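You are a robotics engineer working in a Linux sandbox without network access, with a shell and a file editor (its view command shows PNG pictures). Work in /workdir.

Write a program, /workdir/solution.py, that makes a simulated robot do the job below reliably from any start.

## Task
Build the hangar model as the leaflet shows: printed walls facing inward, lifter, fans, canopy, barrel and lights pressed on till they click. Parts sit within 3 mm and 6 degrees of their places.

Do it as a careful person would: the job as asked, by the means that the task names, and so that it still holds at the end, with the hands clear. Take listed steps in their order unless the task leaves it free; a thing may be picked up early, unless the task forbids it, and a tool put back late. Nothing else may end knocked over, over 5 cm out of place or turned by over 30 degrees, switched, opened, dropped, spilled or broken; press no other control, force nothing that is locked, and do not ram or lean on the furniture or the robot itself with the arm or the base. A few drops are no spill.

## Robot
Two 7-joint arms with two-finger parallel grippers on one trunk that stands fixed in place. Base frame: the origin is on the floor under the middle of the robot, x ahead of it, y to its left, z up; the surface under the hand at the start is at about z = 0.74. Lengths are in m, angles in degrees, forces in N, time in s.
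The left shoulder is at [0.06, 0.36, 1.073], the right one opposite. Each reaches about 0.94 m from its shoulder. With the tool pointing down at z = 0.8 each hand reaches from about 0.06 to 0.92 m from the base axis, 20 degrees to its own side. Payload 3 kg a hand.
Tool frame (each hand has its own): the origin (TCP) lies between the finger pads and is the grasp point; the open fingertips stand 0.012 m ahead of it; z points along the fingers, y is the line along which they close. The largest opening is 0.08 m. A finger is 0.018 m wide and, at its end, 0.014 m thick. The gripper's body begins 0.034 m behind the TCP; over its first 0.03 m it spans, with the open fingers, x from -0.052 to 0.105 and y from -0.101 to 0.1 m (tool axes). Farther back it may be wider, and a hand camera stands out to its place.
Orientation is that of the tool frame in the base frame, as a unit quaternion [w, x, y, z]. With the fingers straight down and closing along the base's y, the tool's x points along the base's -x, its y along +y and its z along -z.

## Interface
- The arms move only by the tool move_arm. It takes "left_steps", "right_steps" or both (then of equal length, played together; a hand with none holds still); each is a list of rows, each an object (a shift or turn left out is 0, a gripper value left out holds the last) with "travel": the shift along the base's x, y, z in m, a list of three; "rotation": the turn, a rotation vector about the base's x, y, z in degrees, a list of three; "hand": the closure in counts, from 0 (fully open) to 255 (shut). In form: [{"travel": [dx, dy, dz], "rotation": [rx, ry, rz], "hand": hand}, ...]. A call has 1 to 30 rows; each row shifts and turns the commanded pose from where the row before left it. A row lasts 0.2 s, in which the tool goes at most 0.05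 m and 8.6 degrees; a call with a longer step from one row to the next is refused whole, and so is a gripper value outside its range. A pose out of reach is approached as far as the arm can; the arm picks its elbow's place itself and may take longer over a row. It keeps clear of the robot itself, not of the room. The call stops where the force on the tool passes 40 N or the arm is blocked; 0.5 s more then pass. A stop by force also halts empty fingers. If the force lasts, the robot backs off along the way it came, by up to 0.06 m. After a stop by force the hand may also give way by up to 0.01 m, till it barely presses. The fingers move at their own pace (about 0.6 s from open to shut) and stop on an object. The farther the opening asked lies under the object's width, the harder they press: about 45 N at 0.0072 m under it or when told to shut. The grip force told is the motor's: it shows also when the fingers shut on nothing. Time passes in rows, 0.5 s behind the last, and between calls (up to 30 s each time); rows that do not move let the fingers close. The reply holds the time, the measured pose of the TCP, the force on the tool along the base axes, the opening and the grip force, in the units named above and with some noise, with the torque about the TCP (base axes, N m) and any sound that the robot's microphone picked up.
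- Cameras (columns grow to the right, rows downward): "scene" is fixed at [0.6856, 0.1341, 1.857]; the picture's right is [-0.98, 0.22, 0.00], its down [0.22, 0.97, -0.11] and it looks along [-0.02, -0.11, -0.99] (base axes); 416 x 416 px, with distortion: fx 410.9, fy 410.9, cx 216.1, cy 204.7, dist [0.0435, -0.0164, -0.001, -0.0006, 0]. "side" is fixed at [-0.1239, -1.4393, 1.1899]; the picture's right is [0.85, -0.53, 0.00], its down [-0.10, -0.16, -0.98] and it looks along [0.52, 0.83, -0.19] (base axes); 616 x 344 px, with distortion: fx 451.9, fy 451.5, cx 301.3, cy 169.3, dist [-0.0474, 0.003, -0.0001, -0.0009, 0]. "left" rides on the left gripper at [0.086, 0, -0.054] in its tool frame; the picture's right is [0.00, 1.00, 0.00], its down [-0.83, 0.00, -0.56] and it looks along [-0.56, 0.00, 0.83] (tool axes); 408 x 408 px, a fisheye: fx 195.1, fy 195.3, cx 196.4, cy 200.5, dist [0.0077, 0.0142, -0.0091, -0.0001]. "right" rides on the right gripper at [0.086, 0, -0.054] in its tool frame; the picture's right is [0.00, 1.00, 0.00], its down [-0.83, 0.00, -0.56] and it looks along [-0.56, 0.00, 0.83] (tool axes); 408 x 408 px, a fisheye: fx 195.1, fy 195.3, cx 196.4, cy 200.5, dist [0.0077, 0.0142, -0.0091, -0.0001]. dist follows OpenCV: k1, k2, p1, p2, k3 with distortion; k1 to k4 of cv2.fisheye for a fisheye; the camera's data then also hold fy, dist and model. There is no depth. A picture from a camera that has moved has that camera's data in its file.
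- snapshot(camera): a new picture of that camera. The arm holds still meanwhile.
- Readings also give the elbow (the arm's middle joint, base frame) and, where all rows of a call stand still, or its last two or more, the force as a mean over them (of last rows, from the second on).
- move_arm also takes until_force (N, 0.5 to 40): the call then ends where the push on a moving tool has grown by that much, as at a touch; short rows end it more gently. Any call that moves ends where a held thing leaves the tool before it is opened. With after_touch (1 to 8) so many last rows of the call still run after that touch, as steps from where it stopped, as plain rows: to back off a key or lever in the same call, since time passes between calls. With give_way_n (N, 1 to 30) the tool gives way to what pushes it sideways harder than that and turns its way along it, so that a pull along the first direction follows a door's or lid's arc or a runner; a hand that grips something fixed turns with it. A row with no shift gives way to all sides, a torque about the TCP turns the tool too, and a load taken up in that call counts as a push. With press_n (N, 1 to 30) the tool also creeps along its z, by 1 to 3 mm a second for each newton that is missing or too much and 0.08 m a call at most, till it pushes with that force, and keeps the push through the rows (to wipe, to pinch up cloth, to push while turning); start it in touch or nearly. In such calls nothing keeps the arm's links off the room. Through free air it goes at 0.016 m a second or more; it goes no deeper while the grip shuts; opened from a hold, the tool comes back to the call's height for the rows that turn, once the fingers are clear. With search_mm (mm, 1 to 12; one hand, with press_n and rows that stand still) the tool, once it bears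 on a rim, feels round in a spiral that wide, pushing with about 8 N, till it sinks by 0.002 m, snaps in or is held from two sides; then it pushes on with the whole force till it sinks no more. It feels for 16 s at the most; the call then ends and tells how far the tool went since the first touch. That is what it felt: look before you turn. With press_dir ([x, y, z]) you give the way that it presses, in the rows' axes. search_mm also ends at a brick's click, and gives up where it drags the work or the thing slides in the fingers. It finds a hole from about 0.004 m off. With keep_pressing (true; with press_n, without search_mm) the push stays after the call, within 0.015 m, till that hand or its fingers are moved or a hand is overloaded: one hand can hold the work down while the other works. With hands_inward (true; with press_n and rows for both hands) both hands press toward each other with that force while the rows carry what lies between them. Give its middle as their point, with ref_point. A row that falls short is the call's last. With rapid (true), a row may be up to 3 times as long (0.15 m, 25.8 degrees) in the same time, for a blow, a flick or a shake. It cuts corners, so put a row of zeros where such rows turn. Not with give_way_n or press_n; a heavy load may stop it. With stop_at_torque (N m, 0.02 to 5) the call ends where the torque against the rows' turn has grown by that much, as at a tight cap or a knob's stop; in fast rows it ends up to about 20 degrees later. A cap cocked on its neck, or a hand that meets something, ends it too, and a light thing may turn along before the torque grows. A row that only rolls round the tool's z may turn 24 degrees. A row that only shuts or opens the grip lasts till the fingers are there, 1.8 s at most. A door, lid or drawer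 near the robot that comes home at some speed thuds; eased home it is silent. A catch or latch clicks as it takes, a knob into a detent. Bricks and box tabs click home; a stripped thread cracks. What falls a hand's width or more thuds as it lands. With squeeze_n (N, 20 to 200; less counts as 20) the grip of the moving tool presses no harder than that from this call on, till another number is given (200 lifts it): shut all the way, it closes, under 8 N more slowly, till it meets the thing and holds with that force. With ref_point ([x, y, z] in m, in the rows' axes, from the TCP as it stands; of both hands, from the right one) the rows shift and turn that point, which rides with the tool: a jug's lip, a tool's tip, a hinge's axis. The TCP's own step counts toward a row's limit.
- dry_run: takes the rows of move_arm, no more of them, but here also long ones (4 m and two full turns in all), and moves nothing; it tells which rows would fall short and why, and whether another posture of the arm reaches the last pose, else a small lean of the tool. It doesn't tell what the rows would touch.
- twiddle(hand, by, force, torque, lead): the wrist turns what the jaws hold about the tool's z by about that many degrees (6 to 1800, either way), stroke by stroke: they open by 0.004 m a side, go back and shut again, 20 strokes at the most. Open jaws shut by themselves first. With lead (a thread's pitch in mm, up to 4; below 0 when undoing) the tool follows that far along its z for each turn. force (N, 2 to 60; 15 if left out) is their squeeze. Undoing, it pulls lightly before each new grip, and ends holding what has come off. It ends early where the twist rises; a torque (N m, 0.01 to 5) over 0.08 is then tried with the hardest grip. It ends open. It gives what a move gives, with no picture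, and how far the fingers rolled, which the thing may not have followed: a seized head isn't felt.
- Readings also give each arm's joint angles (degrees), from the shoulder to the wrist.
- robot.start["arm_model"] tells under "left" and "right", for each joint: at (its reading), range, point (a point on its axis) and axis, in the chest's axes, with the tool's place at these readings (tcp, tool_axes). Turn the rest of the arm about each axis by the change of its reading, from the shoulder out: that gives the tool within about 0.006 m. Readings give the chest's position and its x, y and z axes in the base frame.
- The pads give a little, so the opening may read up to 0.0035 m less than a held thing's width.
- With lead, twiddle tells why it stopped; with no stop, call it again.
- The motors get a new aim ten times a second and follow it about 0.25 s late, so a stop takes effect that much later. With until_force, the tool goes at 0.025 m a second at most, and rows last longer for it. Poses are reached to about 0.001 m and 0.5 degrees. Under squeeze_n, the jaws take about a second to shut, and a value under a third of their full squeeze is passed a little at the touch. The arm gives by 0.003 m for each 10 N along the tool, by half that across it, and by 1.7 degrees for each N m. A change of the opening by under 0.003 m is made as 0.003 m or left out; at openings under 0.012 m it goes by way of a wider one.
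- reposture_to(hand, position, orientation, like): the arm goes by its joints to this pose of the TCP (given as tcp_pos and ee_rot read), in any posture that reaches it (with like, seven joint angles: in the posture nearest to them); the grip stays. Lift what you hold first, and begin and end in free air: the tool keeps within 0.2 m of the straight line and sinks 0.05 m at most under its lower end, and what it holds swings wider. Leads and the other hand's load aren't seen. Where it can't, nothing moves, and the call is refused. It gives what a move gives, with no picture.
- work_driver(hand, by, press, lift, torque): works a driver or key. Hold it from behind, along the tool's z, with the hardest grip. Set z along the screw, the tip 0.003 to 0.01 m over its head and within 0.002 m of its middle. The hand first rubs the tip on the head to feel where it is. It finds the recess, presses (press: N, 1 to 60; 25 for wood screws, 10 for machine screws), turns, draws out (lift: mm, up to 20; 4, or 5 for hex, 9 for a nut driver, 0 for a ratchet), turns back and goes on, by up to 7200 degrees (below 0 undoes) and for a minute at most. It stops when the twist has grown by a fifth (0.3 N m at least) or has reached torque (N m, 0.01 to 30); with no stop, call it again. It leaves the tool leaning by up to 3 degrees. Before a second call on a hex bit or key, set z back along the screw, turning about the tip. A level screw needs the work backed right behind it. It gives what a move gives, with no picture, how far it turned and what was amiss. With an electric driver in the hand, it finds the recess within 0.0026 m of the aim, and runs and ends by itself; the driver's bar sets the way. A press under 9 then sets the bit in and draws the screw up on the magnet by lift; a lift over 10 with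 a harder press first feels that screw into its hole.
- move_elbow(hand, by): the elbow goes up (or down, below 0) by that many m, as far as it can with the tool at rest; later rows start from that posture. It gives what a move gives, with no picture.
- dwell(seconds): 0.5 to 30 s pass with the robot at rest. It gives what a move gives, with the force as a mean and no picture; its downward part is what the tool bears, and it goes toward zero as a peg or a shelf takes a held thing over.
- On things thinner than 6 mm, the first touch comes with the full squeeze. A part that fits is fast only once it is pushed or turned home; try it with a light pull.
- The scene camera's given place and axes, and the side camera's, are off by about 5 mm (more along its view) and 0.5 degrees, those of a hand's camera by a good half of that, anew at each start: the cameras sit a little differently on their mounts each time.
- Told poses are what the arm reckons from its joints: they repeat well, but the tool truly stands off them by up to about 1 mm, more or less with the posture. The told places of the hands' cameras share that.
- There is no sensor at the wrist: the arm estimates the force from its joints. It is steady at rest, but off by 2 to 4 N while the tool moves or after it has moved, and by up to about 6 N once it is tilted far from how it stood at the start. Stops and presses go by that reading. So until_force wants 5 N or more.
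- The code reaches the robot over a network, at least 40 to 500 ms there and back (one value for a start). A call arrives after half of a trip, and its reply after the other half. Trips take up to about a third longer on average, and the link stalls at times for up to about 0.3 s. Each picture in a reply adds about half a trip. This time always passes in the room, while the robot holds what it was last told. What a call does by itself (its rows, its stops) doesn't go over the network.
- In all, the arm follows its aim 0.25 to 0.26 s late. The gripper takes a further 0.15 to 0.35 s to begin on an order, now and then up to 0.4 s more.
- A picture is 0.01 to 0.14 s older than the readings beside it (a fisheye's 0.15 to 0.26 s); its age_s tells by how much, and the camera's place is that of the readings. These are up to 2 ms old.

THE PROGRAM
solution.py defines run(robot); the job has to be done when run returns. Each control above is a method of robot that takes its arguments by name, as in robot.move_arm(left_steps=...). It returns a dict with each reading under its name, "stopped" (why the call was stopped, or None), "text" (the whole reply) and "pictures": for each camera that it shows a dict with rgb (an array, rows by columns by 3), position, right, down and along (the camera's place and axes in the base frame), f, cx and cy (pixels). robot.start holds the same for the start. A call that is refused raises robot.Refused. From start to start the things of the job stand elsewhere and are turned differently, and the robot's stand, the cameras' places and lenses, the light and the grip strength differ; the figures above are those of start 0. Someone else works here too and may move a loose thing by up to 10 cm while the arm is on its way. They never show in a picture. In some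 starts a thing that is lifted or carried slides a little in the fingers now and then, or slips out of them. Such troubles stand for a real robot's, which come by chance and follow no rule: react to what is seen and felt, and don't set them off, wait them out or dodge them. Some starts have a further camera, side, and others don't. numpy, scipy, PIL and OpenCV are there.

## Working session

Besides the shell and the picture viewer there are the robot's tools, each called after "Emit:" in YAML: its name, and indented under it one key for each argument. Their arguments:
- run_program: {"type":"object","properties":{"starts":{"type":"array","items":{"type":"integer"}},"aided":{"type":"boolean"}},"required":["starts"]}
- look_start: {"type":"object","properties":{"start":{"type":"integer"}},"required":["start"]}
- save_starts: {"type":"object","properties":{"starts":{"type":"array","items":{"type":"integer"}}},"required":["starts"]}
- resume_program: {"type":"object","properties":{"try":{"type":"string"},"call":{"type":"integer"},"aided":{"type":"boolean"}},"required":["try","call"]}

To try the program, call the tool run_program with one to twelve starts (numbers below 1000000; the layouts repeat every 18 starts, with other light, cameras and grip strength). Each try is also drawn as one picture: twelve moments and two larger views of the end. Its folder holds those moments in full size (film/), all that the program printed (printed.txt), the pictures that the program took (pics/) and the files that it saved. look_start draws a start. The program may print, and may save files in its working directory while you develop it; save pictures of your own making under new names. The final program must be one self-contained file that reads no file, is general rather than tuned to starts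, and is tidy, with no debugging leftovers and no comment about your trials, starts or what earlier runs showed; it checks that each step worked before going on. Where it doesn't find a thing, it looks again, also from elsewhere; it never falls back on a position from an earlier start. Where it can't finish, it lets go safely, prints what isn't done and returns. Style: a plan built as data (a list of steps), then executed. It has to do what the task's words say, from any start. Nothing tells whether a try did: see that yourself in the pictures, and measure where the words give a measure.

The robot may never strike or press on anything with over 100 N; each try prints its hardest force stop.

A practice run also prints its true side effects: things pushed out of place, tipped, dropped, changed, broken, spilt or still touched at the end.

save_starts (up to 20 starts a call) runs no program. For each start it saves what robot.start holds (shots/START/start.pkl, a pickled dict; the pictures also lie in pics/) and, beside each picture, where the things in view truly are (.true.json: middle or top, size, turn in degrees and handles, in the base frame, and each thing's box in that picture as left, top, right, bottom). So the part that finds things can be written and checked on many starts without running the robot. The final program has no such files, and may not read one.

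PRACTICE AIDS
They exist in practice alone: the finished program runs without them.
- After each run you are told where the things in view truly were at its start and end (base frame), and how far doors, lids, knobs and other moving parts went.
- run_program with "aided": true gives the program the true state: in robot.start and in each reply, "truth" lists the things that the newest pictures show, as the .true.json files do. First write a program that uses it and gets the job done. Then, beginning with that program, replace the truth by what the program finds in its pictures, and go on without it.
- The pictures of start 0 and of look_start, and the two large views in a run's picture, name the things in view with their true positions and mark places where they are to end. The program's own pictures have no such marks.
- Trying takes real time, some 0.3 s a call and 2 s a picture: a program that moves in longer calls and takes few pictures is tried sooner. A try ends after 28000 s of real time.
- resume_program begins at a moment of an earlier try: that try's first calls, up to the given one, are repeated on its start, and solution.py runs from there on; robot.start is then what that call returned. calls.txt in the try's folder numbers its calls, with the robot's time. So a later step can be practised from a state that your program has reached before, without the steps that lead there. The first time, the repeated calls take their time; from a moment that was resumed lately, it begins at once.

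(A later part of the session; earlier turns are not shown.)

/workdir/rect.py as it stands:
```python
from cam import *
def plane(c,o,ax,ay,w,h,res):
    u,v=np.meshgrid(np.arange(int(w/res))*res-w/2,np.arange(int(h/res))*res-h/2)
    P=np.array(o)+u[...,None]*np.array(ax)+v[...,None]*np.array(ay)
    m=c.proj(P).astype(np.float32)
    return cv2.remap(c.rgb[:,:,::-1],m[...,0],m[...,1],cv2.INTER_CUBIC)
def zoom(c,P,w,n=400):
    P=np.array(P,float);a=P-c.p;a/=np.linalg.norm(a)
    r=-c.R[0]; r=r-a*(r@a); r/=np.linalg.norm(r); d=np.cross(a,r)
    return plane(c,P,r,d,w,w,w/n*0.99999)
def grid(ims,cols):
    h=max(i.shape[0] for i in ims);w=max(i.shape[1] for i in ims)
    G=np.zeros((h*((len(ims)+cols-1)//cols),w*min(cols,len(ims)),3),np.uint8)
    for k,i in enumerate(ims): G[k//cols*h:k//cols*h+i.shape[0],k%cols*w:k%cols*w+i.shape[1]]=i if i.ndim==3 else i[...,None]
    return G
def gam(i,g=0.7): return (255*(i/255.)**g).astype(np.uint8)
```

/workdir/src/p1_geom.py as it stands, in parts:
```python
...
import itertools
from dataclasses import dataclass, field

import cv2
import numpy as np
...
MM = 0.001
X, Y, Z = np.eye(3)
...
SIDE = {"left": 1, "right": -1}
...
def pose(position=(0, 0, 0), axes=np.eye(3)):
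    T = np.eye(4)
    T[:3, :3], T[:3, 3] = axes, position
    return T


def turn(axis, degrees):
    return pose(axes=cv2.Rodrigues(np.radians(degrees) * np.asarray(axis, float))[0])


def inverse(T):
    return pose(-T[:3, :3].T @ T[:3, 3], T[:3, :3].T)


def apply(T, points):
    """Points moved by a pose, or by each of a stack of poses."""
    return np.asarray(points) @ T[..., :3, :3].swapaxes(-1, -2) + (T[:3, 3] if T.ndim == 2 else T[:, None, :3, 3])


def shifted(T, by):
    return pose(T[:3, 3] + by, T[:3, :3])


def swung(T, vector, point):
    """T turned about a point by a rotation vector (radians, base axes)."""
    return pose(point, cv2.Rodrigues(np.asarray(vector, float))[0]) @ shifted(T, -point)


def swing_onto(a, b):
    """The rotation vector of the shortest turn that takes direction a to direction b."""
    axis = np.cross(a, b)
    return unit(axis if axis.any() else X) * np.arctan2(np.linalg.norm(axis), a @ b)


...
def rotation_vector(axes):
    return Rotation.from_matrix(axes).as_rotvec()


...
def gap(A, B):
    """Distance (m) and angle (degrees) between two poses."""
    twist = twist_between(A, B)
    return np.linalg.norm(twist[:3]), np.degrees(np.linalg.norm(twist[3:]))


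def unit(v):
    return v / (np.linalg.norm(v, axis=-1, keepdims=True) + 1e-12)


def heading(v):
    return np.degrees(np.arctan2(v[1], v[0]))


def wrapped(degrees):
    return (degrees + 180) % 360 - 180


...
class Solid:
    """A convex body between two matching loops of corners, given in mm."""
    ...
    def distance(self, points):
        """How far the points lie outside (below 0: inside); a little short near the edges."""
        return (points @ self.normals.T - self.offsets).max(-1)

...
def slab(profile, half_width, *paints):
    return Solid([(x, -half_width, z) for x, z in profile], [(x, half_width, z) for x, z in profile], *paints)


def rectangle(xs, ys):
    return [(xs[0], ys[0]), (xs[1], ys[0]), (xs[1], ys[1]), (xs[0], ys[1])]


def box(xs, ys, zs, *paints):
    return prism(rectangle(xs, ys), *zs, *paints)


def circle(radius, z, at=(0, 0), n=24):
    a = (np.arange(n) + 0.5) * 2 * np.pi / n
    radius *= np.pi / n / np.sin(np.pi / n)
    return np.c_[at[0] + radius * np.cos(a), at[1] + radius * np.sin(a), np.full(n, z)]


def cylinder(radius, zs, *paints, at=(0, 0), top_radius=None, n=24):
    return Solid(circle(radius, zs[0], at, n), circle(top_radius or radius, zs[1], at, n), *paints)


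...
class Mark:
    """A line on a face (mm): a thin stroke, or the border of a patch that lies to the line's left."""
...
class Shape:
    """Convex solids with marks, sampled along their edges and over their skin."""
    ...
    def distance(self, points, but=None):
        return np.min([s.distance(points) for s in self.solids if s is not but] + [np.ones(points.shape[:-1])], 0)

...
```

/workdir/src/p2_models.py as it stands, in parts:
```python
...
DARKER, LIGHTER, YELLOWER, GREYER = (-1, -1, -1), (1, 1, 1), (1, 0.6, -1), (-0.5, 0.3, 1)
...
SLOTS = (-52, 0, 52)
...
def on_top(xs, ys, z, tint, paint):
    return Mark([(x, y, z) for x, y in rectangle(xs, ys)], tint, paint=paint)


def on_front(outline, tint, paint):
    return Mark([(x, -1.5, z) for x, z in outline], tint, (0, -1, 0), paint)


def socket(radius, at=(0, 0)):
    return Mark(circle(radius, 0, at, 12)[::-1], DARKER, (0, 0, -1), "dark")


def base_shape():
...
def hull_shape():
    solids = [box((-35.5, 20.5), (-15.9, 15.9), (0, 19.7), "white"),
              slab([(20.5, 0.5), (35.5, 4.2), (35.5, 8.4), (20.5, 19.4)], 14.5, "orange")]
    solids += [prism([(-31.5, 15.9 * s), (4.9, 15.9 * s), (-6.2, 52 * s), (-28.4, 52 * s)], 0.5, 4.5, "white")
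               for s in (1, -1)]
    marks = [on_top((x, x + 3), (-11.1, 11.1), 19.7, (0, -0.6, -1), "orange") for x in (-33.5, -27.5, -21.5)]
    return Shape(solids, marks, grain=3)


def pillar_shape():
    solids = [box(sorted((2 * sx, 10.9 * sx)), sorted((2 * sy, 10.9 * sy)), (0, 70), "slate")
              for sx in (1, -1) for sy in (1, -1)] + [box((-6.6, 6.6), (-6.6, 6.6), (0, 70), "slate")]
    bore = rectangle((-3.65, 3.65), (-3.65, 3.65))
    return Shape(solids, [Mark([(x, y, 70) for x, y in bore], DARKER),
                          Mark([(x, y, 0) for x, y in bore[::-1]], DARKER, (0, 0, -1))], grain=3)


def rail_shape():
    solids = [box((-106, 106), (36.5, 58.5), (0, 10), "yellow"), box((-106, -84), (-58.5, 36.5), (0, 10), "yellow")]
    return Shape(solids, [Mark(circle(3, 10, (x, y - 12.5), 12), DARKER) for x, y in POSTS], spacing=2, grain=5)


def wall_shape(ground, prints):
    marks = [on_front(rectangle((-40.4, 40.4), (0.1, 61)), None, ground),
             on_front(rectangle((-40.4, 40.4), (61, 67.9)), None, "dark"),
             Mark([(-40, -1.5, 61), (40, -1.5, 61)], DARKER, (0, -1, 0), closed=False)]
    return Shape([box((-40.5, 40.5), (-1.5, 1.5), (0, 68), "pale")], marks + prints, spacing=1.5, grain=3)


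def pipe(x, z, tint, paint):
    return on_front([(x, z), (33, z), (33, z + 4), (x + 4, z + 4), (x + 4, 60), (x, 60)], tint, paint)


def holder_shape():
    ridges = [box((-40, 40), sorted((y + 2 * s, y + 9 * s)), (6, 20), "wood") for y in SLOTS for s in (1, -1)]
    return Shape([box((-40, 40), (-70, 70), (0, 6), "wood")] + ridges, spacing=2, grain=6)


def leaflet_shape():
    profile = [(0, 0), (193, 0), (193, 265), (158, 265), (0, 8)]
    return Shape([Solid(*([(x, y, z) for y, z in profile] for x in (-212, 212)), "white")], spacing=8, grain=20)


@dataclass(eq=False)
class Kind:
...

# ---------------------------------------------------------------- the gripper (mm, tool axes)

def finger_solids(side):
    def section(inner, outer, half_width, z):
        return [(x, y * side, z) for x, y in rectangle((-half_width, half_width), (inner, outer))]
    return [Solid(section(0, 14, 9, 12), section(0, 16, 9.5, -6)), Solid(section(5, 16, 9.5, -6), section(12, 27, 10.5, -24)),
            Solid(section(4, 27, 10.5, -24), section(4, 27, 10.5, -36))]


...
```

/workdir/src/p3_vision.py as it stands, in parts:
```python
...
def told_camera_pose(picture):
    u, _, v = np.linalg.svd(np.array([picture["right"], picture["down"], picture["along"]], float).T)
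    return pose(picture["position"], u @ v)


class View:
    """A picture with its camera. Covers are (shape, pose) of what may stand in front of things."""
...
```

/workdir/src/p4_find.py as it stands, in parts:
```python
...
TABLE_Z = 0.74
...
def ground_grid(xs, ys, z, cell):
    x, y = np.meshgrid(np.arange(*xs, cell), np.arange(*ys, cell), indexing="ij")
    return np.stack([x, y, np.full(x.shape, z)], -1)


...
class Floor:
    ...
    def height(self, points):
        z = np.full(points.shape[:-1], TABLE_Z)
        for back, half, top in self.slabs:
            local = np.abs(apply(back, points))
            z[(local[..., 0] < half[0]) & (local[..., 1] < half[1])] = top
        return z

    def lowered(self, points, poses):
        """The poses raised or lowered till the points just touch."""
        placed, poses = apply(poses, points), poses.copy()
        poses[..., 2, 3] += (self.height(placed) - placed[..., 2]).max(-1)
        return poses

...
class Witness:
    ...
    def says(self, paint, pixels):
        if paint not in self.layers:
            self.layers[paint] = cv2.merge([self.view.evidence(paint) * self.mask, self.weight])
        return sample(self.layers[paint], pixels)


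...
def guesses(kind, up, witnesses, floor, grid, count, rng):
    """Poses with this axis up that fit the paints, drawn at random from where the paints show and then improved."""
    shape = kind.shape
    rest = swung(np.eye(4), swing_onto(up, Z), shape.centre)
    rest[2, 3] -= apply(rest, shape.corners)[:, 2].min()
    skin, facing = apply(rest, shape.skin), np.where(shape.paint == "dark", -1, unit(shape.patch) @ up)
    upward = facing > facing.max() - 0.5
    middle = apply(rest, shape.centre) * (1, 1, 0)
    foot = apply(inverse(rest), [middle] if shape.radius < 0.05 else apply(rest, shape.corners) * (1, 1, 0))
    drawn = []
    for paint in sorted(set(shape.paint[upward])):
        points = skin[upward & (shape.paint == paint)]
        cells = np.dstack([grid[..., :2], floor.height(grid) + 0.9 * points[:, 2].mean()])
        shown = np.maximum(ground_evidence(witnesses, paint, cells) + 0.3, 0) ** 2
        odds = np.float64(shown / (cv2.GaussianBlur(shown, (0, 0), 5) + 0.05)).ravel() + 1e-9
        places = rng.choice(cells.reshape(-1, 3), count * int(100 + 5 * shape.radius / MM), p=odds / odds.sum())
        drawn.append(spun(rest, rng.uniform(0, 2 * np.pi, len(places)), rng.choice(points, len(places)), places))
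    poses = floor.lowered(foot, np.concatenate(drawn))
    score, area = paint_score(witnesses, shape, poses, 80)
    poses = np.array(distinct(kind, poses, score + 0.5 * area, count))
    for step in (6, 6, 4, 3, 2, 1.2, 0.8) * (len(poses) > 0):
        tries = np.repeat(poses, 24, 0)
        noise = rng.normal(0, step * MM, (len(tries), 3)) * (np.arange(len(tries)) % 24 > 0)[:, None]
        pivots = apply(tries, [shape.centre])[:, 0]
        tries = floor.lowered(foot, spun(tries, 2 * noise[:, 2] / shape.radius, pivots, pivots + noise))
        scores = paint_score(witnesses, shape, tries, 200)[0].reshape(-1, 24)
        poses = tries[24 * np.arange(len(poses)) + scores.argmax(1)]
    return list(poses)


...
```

```bash
cd /workdir; cat > src/p5_arm.py <<'E'


# ---------------------------------------------------------------- the arms

DOWN = turn(Y, 180)
ROW_TRAVEL, ROW_TURN, MAX_ROWS = 0.035, 8.0, 30
FULL_OPENING = 0.08
TOOL_LENGTH, WRIST_OFFSET, WRIST_REACH = 0.207, 0.088, 0.705
TOUCH_FORCE = 8


class Trouble(Exception):
    """Something went otherwise than planned; the step is tried again from what is seen."""


def tool_pose(position, yaw=0.0, pitch=0.0):
    """Fingers down; the camera looks toward the yaw, and the pitch swings the fingers that way."""
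    return pose(position) @ turn(Z, yaw) @ turn(Y, -pitch) @ DOWN


class Arm:
    """One arm. It keeps track of the pose it was last told (aim) and of what it holds."""

    def __init__(self, robot, hand):
        self.robot, self.hand, self.side = robot, hand, SIDE[hand]
        self.reply = robot.start
        self.aim = self.tool
        chest = pose(robot.start["chest position"], np.transpose(robot.start["chest axes"]))
        self.shoulder = apply(chest, robot.start["arm_model"][hand]["point"][0])
        self.home = tool_pose(self.shoulder + (0.33, -0.02 * self.side, -0.07))
        self.mount = inverse(self.tool) @ told_camera_pose(robot.snapshot(camera=hand)["pictures"][hand])
        self.grey = 100.0
        self.load = self.grasp = None
        self.clicks = 0

    def reading(self, name):
        return np.array(self.reply[f"{self.hand}_{name}"])

    @property
    def tool(self):
        return pose(self.reading("tcp_pos"), Rotation.from_quat(np.roll(self.reading("ee_rot"), -1)).as_matrix())

    @property
    def opening(self):
        return float(self.reading("opening"))

    def posture(self, tools):
        """The wrist's distance from the shoulder, the tool's lean, and its yaw with the arm's own heading."""
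        x, z = tools[..., :3, 0], tools[..., :3, 2]
        flange = tools[..., :3, 3] - TOOL_LENGTH * z - self.shoulder
        wrist = flange - WRIST_OFFSET * unit(flange - z * (flange * z).sum(-1, keepdims=True))
        ahead = heading(flange.T)
        yaw = heading(((z - Z) * -x[..., 2:] / (1 - z[..., 2:] + 1e-9) - x).T)
        middle = ahead - 45 * self.side
        lean = np.degrees(np.arccos(np.clip(-z[..., 2], -1, 1)))
        return np.linalg.norm(wrist, axis=-1), lean, middle + wrapped(yaw - middle), ahead

    def strain(self, tools):
        """A cost for standing at each tool pose; infinite out of reach."""
        stretch, lean, yaw, ahead = self.posture(tools)
        twist = np.abs(yaw - ahead + 45 * self.side)
        cost = stretch + np.maximum(stretch - 0.66, 0) / 0.04 + lean / 40 + np.abs(yaw - ahead) / 400
        return np.where((stretch < WRIST_REACH) & (stretch > 0.24) & (twist < 152 - lean / 2) & (lean < 56),
                        cost, np.inf)

    def between(self, A, B, travel=ROW_TRAVEL, swing=ROW_TURN):
        """Poses from A to B that turn the way the wrist can go."""
        a, b = (np.r_[T[:3, 3], swing_onto(-Z, T[:3, 2]), self.posture(T)[2]] for T in (A, B))
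        angle = np.degrees(np.linalg.norm(b[3:6] - a[3:6])) + abs(b[6] - a[6])
        n = int(np.ceil(max(np.linalg.norm(b[:3] - a[:3]) / travel, angle / swing, 1)))
        return [pose(c[:3], cv2.Rodrigues(c[3:6])[0]) @ turn(Z, c[6]) @ DOWN for c in np.linspace(a, b, n + 1)[1:]]

    def rows(self, poses):
        return {f"{self.hand}_steps": [{"travel": (B[:3, 3] - A[:3, 3]).tolist(),
                                        "rotation": np.degrees(rotation_vector(B[:3, :3] @ A[:3, :3].T)).tolist()}
                                       for A, B in zip([self.aim] + poses, poses)]}

    def can_reach(self, *waypoints):
        poses = [self.aim]
        for T in waypoints:
            poses += self.between(poses[-1], T, 0.3, 45)
        try:
            return "fall short" not in self.robot.dry_run(**self.rows(poses[1:]))["text"]
        except self.robot.Refused:
            return False

    def send(self, poses, **options):
        """Plays the poses. Tells why the arm stopped on the way, if it did."""
        for k in range(0, len(poses), MAX_ROWS):
            part, start = poses[k:k + MAX_ROWS], self.aim
            self.reply = self.robot.move_arm(**self.rows(part), **options)
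            self.clicks += any(word in str(self.reply.get("heard")) for word in ("snap", "click"))
            stopped, self.aim = self.reply["stopped"], part[-1]
            if stopped and "row's line" in stopped:
                way = unit(part[-1][:3, 3] - start[:3, 3])
                self.aim = shifted(start, way * (way @ (self.tool - start)[:3, 3]))
            elif stopped or gap(self.aim, self.tool)[0] > 0.015 or gap(self.aim, self.tool)[1] > 5:
                stopped, self.aim = stopped or "it fell short", self.tool
            if stopped:
                return stopped
        return None

    def move(self, *waypoints, travel=ROW_TRAVEL):
        poses = [self.aim]
        for T in waypoints:
            poses += self.between(poses[-1], T, travel) + [T]
        stopped = self.send(poses[1:] + poses[-1:])
        if stopped:
            raise Trouble(f"the {self.hand} arm: {stopped}")

    def feel(self, shift, force=TOUCH_FORCE, travel=1.5 * MM):
        """Goes straight on till the tool meets that force. Tells whether it did."""
        stopped = self.send(self.between(self.aim, shifted(self.aim, shift), travel), until_force=force)
        if stopped and "force" not in stopped:
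            raise Trouble(f"the {self.hand} arm: {stopped}")
        return bool(stopped)

    def settle(self, goal, within=0.2 * MM):
        """Comes down onto the goal in shrinking steps, each of which makes up for what the arm missed."""
        for rest in np.array([2, 1, 0.5, 0, 0]) * MM:
            tool, aim = self.tool, self.aim
            self.move(pose(aim[:3, 3] + goal[:3, 3] + Z * rest - tool[:3, 3], (goal @ inverse(tool) @ aim)[:3, :3]),
                      travel=5 * MM)
            if np.linalg.norm((goal - self.tool)[:2, 3]) < within and gap(goal, self.tool)[1] < within / MM:
                return

    def grip(self, opening):
        counts = int(np.clip(255 * (1 - opening / FULL_OPENING), 0, 255))
        self.reply = self.robot.move_arm(**{f"{self.hand}_steps": [{"hand": counts}, {}, {}, {}]})
        if self.reply["stopped"]:
            self.aim = self.tool

    def look(self):
        picture = self.robot.snapshot(camera=self.hand)["pictures"][self.hand]
        return View(picture, self.tool, self.mount, self.opening, self.grey)
E
python3 - <<'E'
s=open('/workdir/src/p2_models.py').read()
a=s.index('@dataclass(eq=False)'); b=s.index('# ---------------------------------------------------------------- the gripper')
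s=s[:a]+'''def fan_shape():
    marks = [Mark(circle(8.1, 12.4), GREYER, paint="pale"), socket(2.5)]
    return Shape([cylinder(10.5, (0, 12.4), "orange")], marks, grain=2)


def canopy_shape():
    body = slab([(-12.8, 0), (12.8, 0), (12.8, 8), (3.3, 13.5), (-12.8, 13.5)], 10, "blue")
    hollow = Mark([(x, y, 0) for x, y in rectangle((-13, 13), (10, -10))], None, (0, 0, -1), "dark")
    return Shape([body], [hollow], grain=2)


def light_shape():
    return Shape([cylinder(8.1, (0, 13), "iron"), cylinder(7.2, (13, 17.3), "amber"),
                  cylinder(7.2, (17.3, 20), "amber", top_radius=4.1)], grain=2)


@dataclass
class Grip:
    """Where the pads may take a part (mm), along which of its axes they close, and how wide it is there."""
    point: tuple
    width: float
    axis: np.ndarray = field(default_factory=Y.copy)
    cost: float = 0.0


@dataclass(eq=False)
class Kind:
    """A sort of thing. Ups are its axes that can point up at rest; it looks the same fold times round its z."""
    name: str
    shape: Shape
    grips: tuple = ()
    ups: tuple = (Z,)
    fold: int = 1
    reversible: bool = False

    @cached_property
    def symmetries(self):
        turns = [turn(Z, 360 * k / self.fold) for k in range(self.fold)]
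        return np.array(turns + [swung(T, np.pi * X, self.shape.centre) for T in turns if self.reversible])


ROUND = 24
WALL_GRIPS = [Grip((0, 0, 56), 3)]
BASE = Kind("base", base_shape())
MAT = Kind("mat", Shape([box((-400, 400), (-150, 150), (-10, 0), "dark", "green")], spacing=8, grain=20))
LEAFLET = Kind("leaflet", leaflet_shape())
HOLDER = Kind("holder", holder_shape(()), fold=2)
FULL_HOLDER = Kind("holder", holder_shape(SLOTS), fold=2)
BARREL = Kind("barrel", Shape([cylinder(10.9, (0, 30), "red")], [socket(2.5)], grain=2),
              [Grip((0, 0, 18), 21.5)], (Z, X, -Z), ROUND)
HULL = Kind("lifter", hull_shape(), [Grip((-9, 0, 12), 32), Grip((9, 0, 12), 32, cost=0.3)])
FAN = Kind("fan", fan_shape(), [Grip((0, 0, 7), 21)], (Z, X, -Z), ROUND)
CANOPY = Kind("canopy", canopy_shape(), [Grip((0, 0, 7), 20), Grip((0, 0, 6), 26, X, 0.6)], (Z, X, Y, -X, -Y, -Z))
PILLAR = Kind("pillar", pillar_shape(), [Grip((0, 0, 57), 22)], (Z, X), 4, reversible=True)
RAIL = Kind("rail", rail_shape(), [Grip((-35, 47.5, 5), 22), Grip((-65, 47.5, 5), 22, cost=0.5),
                                   Grip((30, 47.5, 5), 22, cost=1), Grip((-95, 0, 5), 22, X, 1.5)])
LIGHT = Kind("light", light_shape(), [Grip((0, 0, 8), 16.2)], (Z, X), ROUND)
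WINDOW_WALL = Kind("window wall", wall_shape("pale", [
    on_front(rectangle((x - 8.5, x + 8.5), (32, 52)), DARKER, "slate") for x in (-20, 0, 20)]), WALL_GRIPS)
PIPE_WALL = Kind("pipe wall", wall_shape("leaf", [
    pipe(-24, 17, LIGHTER, "pale"), pipe(-14, 28, (1, 0, 0), "wood"), pipe(-4, 39, LIGHTER, "pale")]), WALL_GRIPS)
DOOR_WALL = Kind("door wall", wall_shape("orange", [
    on_front(rectangle((-24, 24), (0.2, 50)), GREYER, "pale")]), WALL_GRIPS)
WALLS = (WINDOW_WALL, PIPE_WALL, DOOR_WALL)


'''+s[b:]
s=s.replace('''def holder_shape():
    ridges = [box((-40, 40), sorted((y + 2 * s, y + 9 * s)), (6, 20), "wood") for y in SLOTS for s in (1, -1)]
    return Shape([box((-40, 40), (-70, 70), (0, 6), "wood")] + ridges, spacing=2, grain=6)''','''def holder_shape(filled):
    ridges = [box((-40, 40), sorted((y + 2 * s, y + 9 * s)), (6, 20), "wood") for y in SLOTS for s in (1, -1)]
    walls = [box((-40.5, 40.5), (y - 1.5, y + 1.5), (6, 74)) for y in filled]
    return Shape([box((-40, 40), (-70, 70), (0, 6), "wood")] + ridges + walls, spacing=2, grain=6)''')
s=s.replace('''               for s in (1, -1)]
    marks = [on_top(''','''               for s in (1, -1)]
    solids += [cylinder(1.9, (z, z + 6), "white", at=(x, y), n=8)
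               for x, y, z in ((-17.5, 40.3, 4.5), (-17.5, -40.3, 4.5), (-2.4, 0, 19.7), (9.6, 0, 19.7))]
    marks = [on_top(''')
a=s.index('def finger_solids')
s=s[:a]+'''def tapered(*ends):
    """A body between two rectangles, each given as its xs, ys and z."""
    return Solid(*([(x, y, z) for x, y in rectangle(xs, ys)] for xs, ys, z in ends))


def finger_shape(side):
    def section(inner, outer, half_width, z):
        return (-half_width, half_width), (inner * side, outer * side), z
    return Shape([tapered(section(0, 14, 9, 12), section(0, 16, 9.5, -6)),
                  tapered(section(5, 16, 9.5, -6), section(12, 27, 10.5, -24)),
                  tapered(section(4, 27, 10.5, -24), section(4, 27, 10.5, -36))], spacing=4, grain=6)


PAD_CENTRE = 3.5 * MM
FINGERS = {side: finger_shape(side) for side in (1, -1)}
PALM = Shape([box((-20, 20), (-101, 101), (-108, -34))], spacing=20, grain=20)
HAND = Shape([tapered(((-19, 19), (-101, 101), -34), ((-32, 32), (-101, 101), -108)),
              box((-52, -22), (-16, 16), (-81, -44)),
              slab([(76, -60), (94, -48), (112, -69), (92, -84)], 14),
              slab([(28, -88), (80, -64), (92, -84), (30, -104)], 10)], spacing=6, grain=8)
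WRIST = Shape([box((-60, 60), (-90, 90), (-170, -112)), box((-60, 60), (-60, 60), (-290, -170))], spacing=15, grain=25)
BODY_POINTS = np.float32(np.vstack([HAND.corners, HAND.edge, HAND.skin, WRIST.edge, WRIST.skin]))


def finger_points(*openings):
    return np.vstack([points + Y * side * opening / 2 for side, shape in FINGERS.items()
                      for points in (shape.corners, shape.edge, shape.skin) for opening in openings])


def gripper_covers(tool, opening):
    return [(PALM, tool)] + [(shape, tool @ pose(Y * side * opening / 2)) for side, shape in FINGERS.items()]
'''
open('/workdir/src/p2_models.py','w').write(s)
s=open('/workdir/src/p1_geom.py').read()
s=s.replace("from dataclasses import dataclass, field\n","from dataclasses import dataclass, field\nfrom functools import cache, cached_property\n")
open('/workdir/src/p1_geom.py','w').write(s)
s=open('/workdir/src/p4_find.py').read()
s=s.replace('np.where(shape.paint == "dark", -1,','np.where(np.isin(shape.paint, ("dark", None)), -1,')
open('/workdir/src/p4_find.py','w').write(s)
E
cat > src/p6_plan.py <<'E'


# ---------------------------------------------------------------- room for the hand

TABLE_HALF_WIDTH, TABLE_BEHIND, TABLE_IN_FRONT = 0.62, 0.37, 0.38


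class Relief:
    """The height of everything on the table. Beyond the table's sides and back, nothing may go."""
    CELL = 1.5 * MM

    def __init__(self, middle, things):
        self.origin = middle[:2] - (0.55, TABLE_HALF_WIDTH)
        self.grid = ground_grid((self.origin[0], middle[0] + TABLE_BEHIND),
                                (self.origin[1], middle[1] + TABLE_HALF_WIDTH), 0, self.CELL)
        heights = np.full(self.grid.shape[:2], TABLE_Z, np.float32)
        heights[-1] = heights[:, 0] = heights[:, -1] = 2
        for thing in things:
            for solid in thing.kind.shape.solids:
                i, j = self.cells(apply(thing.pose, solid.corners))
                patch = np.s_[max(i.min() - 1, 0):i.max() + 2, max(j.min() - 1, 0):j.max() + 2]
                normals = solid.normals @ thing.pose[:3, :3].T
                rise = np.where(np.abs(normals[:, 2]) < 1e-6, 1e-6, normals[:, 2])
                offsets = solid.offsets + self.CELL / 2 * np.linalg.norm(normals[:, :2], axis=1)
                cuts = (offsets - (self.grid[patch] - thing.pose[:3, 3]) @ normals.T) / rise
                top, bottom = cuts[..., rise > 0].min(-1), cuts[..., rise < 0].max(-1)
                heights[patch] = np.maximum(heights[patch], np.where(top > bottom, top, 0))
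        self.maps = {0: heights}

    def cells(self, points):
        index = np.int32((points[..., :2] - self.origin) / self.CELL + 0.5)
        return tuple(np.clip(index[..., k], 0, self.grid.shape[k] - 1) for k in (0, 1))

    def clearance(self, points, margin):
        """How high the lowest of the points stands over all that is within the margin (mm) of it sideways."""
        if margin not in self.maps:
            size = 2 * round(margin * MM / self.CELL) + 1
            self.maps[margin] = cv2.dilate(self.maps[0], cv2.getStructuringElement(cv2.MORPH_ELLIPSE, (size, size)))
        return (points[..., 2] - self.maps[margin][self.cells(points)]).min(-1)

    def crowding(self, tool, width):
        """A cost for how little room the hand has here, and how far the fingers may open."""
        body = apply(tool, BODY_POINTS)
        if self.clearance(body, 3) < 3 * MM:
            return np.inf, None
        cost = 1.5 * (self.clearance(body, 7) < 5 * MM) + 0.4 * (self.clearance(body, 15) < 10 * MM)
        options = [(np.inf, None)]
        for extra, opening in ((0, width + 16 * MM), (0.5, width + 8 * MM)):
            fingers = apply(tool, finger_points(width, opening))
            free = self.clearance(fingers, 1.5)
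            if free > 0.8 * MM:
                extra += 0.3 * (free < 2 * MM) + (self.clearance(fingers, 4.5) < 0.8 * MM)
                options.append((cost + extra, opening))
        return min(options, key=lambda option: option[0])


# ---------------------------------------------------------------- choosing grasps

@dataclass(eq=False)
class Hold:
    """A way to hold a kind of part: the part's pose in the tool's axes."""
    grasp: np.ndarray
    width: float
    cost: float


@cache
def holds_for(kind):
    holds = []
    for grip, sign, angle, back in itertools.product(kind.grips, (1, -1), range(0, 360, 10), (0, 2.5, 5, 7, 9)):
        y = sign * grip.axis
        tool = pose(np.array(grip.point) * MM, np.c_[np.cross(y, -Z), y, -Z]) @ turn(Y, angle)
        tool = tool @ pose(-Z * (PAD_CENTRE + back * MM))
        if len(kind.ups) == 1 and (tool[2, 2] > -0.8 or back > 7):
            continue
        points = apply(tool, np.vstack([BODY_POINTS, finger_points((grip.width + 4) * MM, (grip.width + 8) * MM)]))
        points = points[np.linalg.norm(points - kind.shape.centre, axis=1) < kind.shape.radius + 5 * MM]
        if (kind.shape.distance(points) > 1 * MM).all():
            holds.append(Hold(inverse(tool), grip.width * MM, grip.cost + 0.006 * back ** 2))
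    return holds


@dataclass
class Stance:
    """An arm at a part: the part's pose as the hold counts it, and how far the fingers open there."""
    cost: float
    arm: Arm = None
    hold: Hold = None
    part: np.ndarray = None
    opening: float = None

    @property
    def tool(self):
        return self.part @ inverse(self.hold.grasp)


NO_STANCE = Stance(np.inf)


@dataclass
class Transfer:
    """One carry of a part. The cost counts the carries that have to follow it, too."""
    cost: float
    pick: Stance = None
    place: Stance = None
    final: bool = False


NO_TRANSFER = Transfer(np.inf)


def cheapest(options, otherwise):
    return min(options, key=lambda option: option.cost, default=otherwise)


class Planner:
    """Finds how to bring a part to its goal, setting it down on the way to take it anew where needed."""

    def __init__(self, arms, relief, floor, kind, goal, banned):
        self.arms, self.relief, self.floor, self.kind, self.goal, self.banned = arms, relief, floor, kind, goal, banned
        self.holds = holds_for(kind)
        self.tools = np.array([inverse(hold.grasp) for hold in self.holds])
        self.finals, self.known = {}, {}

    def stance(self, arm, hold, parts):
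        """The best of these equal poses of the part to hold it at."""
        tools, best = parts @ inverse(hold.grasp), NO_STANCE
        strains = arm.strain(tools) + 3 * np.abs(tools[:, 2, 1])
        for k in np.argsort(strains):
            if strains[k] >= best.cost or abs(tools[k, 2, 1]) > 0.6:
                break
            if any(arm is other and np.less(gap(tools[k], T), (0.02, 12)).all() for other, T in self.banned):
                continue
            crowding, opening = self.relief.crowding(tools[k], hold.width)
            if strains[k] + crowding < best.cost:
                best = Stance(strains[k] + crowding, arm, hold, parts[k], opening)
        return best

    def candidates(self, T):
        """The equal poses of a part at rest, and the holds that come at it from above, the most upright first."""
        if self.kind.fold == ROUND and abs(T[2, 2]) < 0.99:
            T = T @ turn(Z, heading(T[2]))
        parts = T @ self.kind.symmetries
        rising = np.einsum("pi,hij->phj", parts[:, 2, :3], self.tools[:, :3, :3])
        downward = np.where(np.abs(rising[..., 1]) < (0.1 if self.kind.fold == ROUND else 0.6), -rising[..., 2], 0)
        return parts, [self.holds[k] for k in np.argsort(-downward.max(0), kind="stable") if downward[:, k].max() > 0.55]

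    def direct(self, T):
        parts, holds = self.candidates(T)
        best = NO_TRANSFER
        for hold, arm in itertools.product(holds, self.arms):
            lean = np.degrees(np.arccos(np.clip(-hold.grasp[2, 2], -1, 1)))
            if lean > 31 or hold.cost + lean / 15 + 1 > best.cost:
                continue
            if (arm, hold) not in self.finals:
                goals = self.goal @ self.kind.symmetries[:self.kind.fold]
                self.finals[arm, hold] = self.stance(arm, hold, goals)
            place = self.finals[arm, hold]
            cost = hold.cost + lean / 15 + place.cost
            if cost + 0.4 < best.cost:
                pick = self.stance(arm, hold, parts)
                best = cheapest([best, Transfer(cost + pick.cost, pick, place, True)], None)
        return best

    def ways_down(self, hold):
        """For each side that the part can be set down on from this hold: a cost, its pose at release and at rest."""
        shape, ways = self.kind.shape, {}
        hand = apply(inverse(hold.grasp), np.vstack([HAND.corners, WRIST.corners]))
        fingers = apply(inverse(hold.grasp), finger_points(hold.width))
        closing, outward = hold.grasp[1, :3], -hold.grasp[2, :3]
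        for name, up in enumerate((Z, X, -X, Y, -Y)[:1 if len(self.kind.ups) == 1 else 5]):
            if abs(up @ closing) > 0.1 or up @ outward < 0.3:
                continue
            rest = swung(pose(-shape.centre), swing_onto(up, Z), np.zeros(3))
            for tilt in (0, 10) if self.kind is PILLAR else (0, 10, 20):
                T = swung(rest, np.radians(tilt) * unit(swing_onto(rest[:3, :3] @ outward, Z)), np.zeros(3))
                lows = [apply(T, points)[:, 2].min() for points in (shape.corners, fingers, hand)]
                drop = max(0.5 * MM, lows[0] - lows[1] + 1.2 * MM, lows[0] - lows[2] + 5.2 * MM)
                cost = tilt / 15 + drop / (4 * MM) + np.arccos(min(1, T[2, :3] @ outward)) * 1.4
                if drop < 4 * MM and cost < ways.get(name, [np.inf])[0]:
                    ways[name] = cost, shifted(T, Z * (drop - lows[0])), rest
        return ways

    def spots(self, near):
        """Free, level places to set the part down on, with room round them."""
        places, spots = self.relief.grid[130:-130:14, 100:-100:14].reshape(-1, 3).copy(), []
        places[:, 2] = self.floor.height(places)
        disc = np.vstack([circle(r, 0, n=int(r + 6)) for r in np.arange(2, self.kind.shape.radius / MM + 12, 8)]) * MM
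        places = places[np.ptp(self.floor.height(places[:, None] + disc), axis=1) == 0]
        places = places[self.relief.clearance(places[:, None] + disc, 7) > -MM]
        costs = np.linalg.norm(places - near, axis=1) + np.linalg.norm(places - self.goal[:3, 3], axis=1)
        for radius in (50, 80, 110):
            costs += np.minimum(-self.relief.clearance(places[:, None] + circle(radius, 0) * MM, 15), 0.03) * 5
        for k in np.argsort(costs):
            if len(spots) < 6 and all(np.linalg.norm(places[k] - spot) > 0.1 for spot in spots):
                spots.append(places[k])
        return spots

    def by_stages(self, T, stages, spots, onward):
        """The best first carry of a way that sets the part down so many times, then goes on as onward says."""
        if not stages:
            return onward(T)
        (parts, holds), options, best = self.candidates(T), {}, NO_TRANSFER
        for hold, arm in itertools.product(holds, self.arms):
            if hold not in self.known:
                self.known[hold] = self.ways_down(hold)
            for name, (cost, release, rest) in self.known[hold].items():
                if hold.cost + cost + 0.4 < options.get((arm, name), [np.inf])[0]:
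                    pick = self.stance(arm, hold, parts)
                    if hold.cost + cost + pick.cost < options.get((arm, name), [np.inf])[0]:
                        options[arm, name] = hold.cost + cost + pick.cost, name, pick, release, rest
        for cost, name, pick, release, rest in options.values():
            for (k, spot), yaw in itertools.product(enumerate(spots), range(0, 360, 45)):
                frame = pose(spot) @ turn(Z, yaw)
                place = self.stance(pick.arm, pick.hold, (frame @ release)[None])
                if cost + place.cost + 0.1 * k + 1 < best.cost:
                    key = stages, name, k, yaw % (360 // self.kind.fold) if name == 0 else yaw
                    if key not in self.known:
                        lying = self.floor.lowered(self.kind.shape.corners, frame @ rest)
                        self.known[key] = self.by_stages(lying, stages - 1, spots, onward).cost
                    best = cheapest([best, Transfer(cost + place.cost + 0.1 * k + self.known[key], pick, place)], None)
        return best

    def next_transfer(self, T):
        best = self.direct(T)
        if best.cost > EASY_COST:
            spots = self.spots(T[:3, 3])
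            best = cheapest([best, self.by_stages(T, 1, spots, self.direct)], None)
            if best.cost == np.inf:
                best = self.by_stages(T, 2, spots[:3], self.direct)
        return best


EASY_COST = 4.5
E
python3 - <<'E'
import sys; sys.path.insert(0,'/workdir')
import os; os.chdir('/workdir')
from dev import *
import time
print(len(BODY_POINTS),len(finger_points(.02)))
for k in (BARREL,HULL,FAN,CANOPY,PILLAR,RAIL,LIGHT,PIPE_WALL):
    t=time.time(); print(k.name,len(holds_for(k)),round(time.time()-t,2))
E
```

```text
1852 526
barrel 360 0.1
lifter 62 0.12
fan 360 0.09
canopy 720 0.18
pillar 282 0.16
rail 212 0.16
light 360 0.1
pipe wall 56 0.03
```

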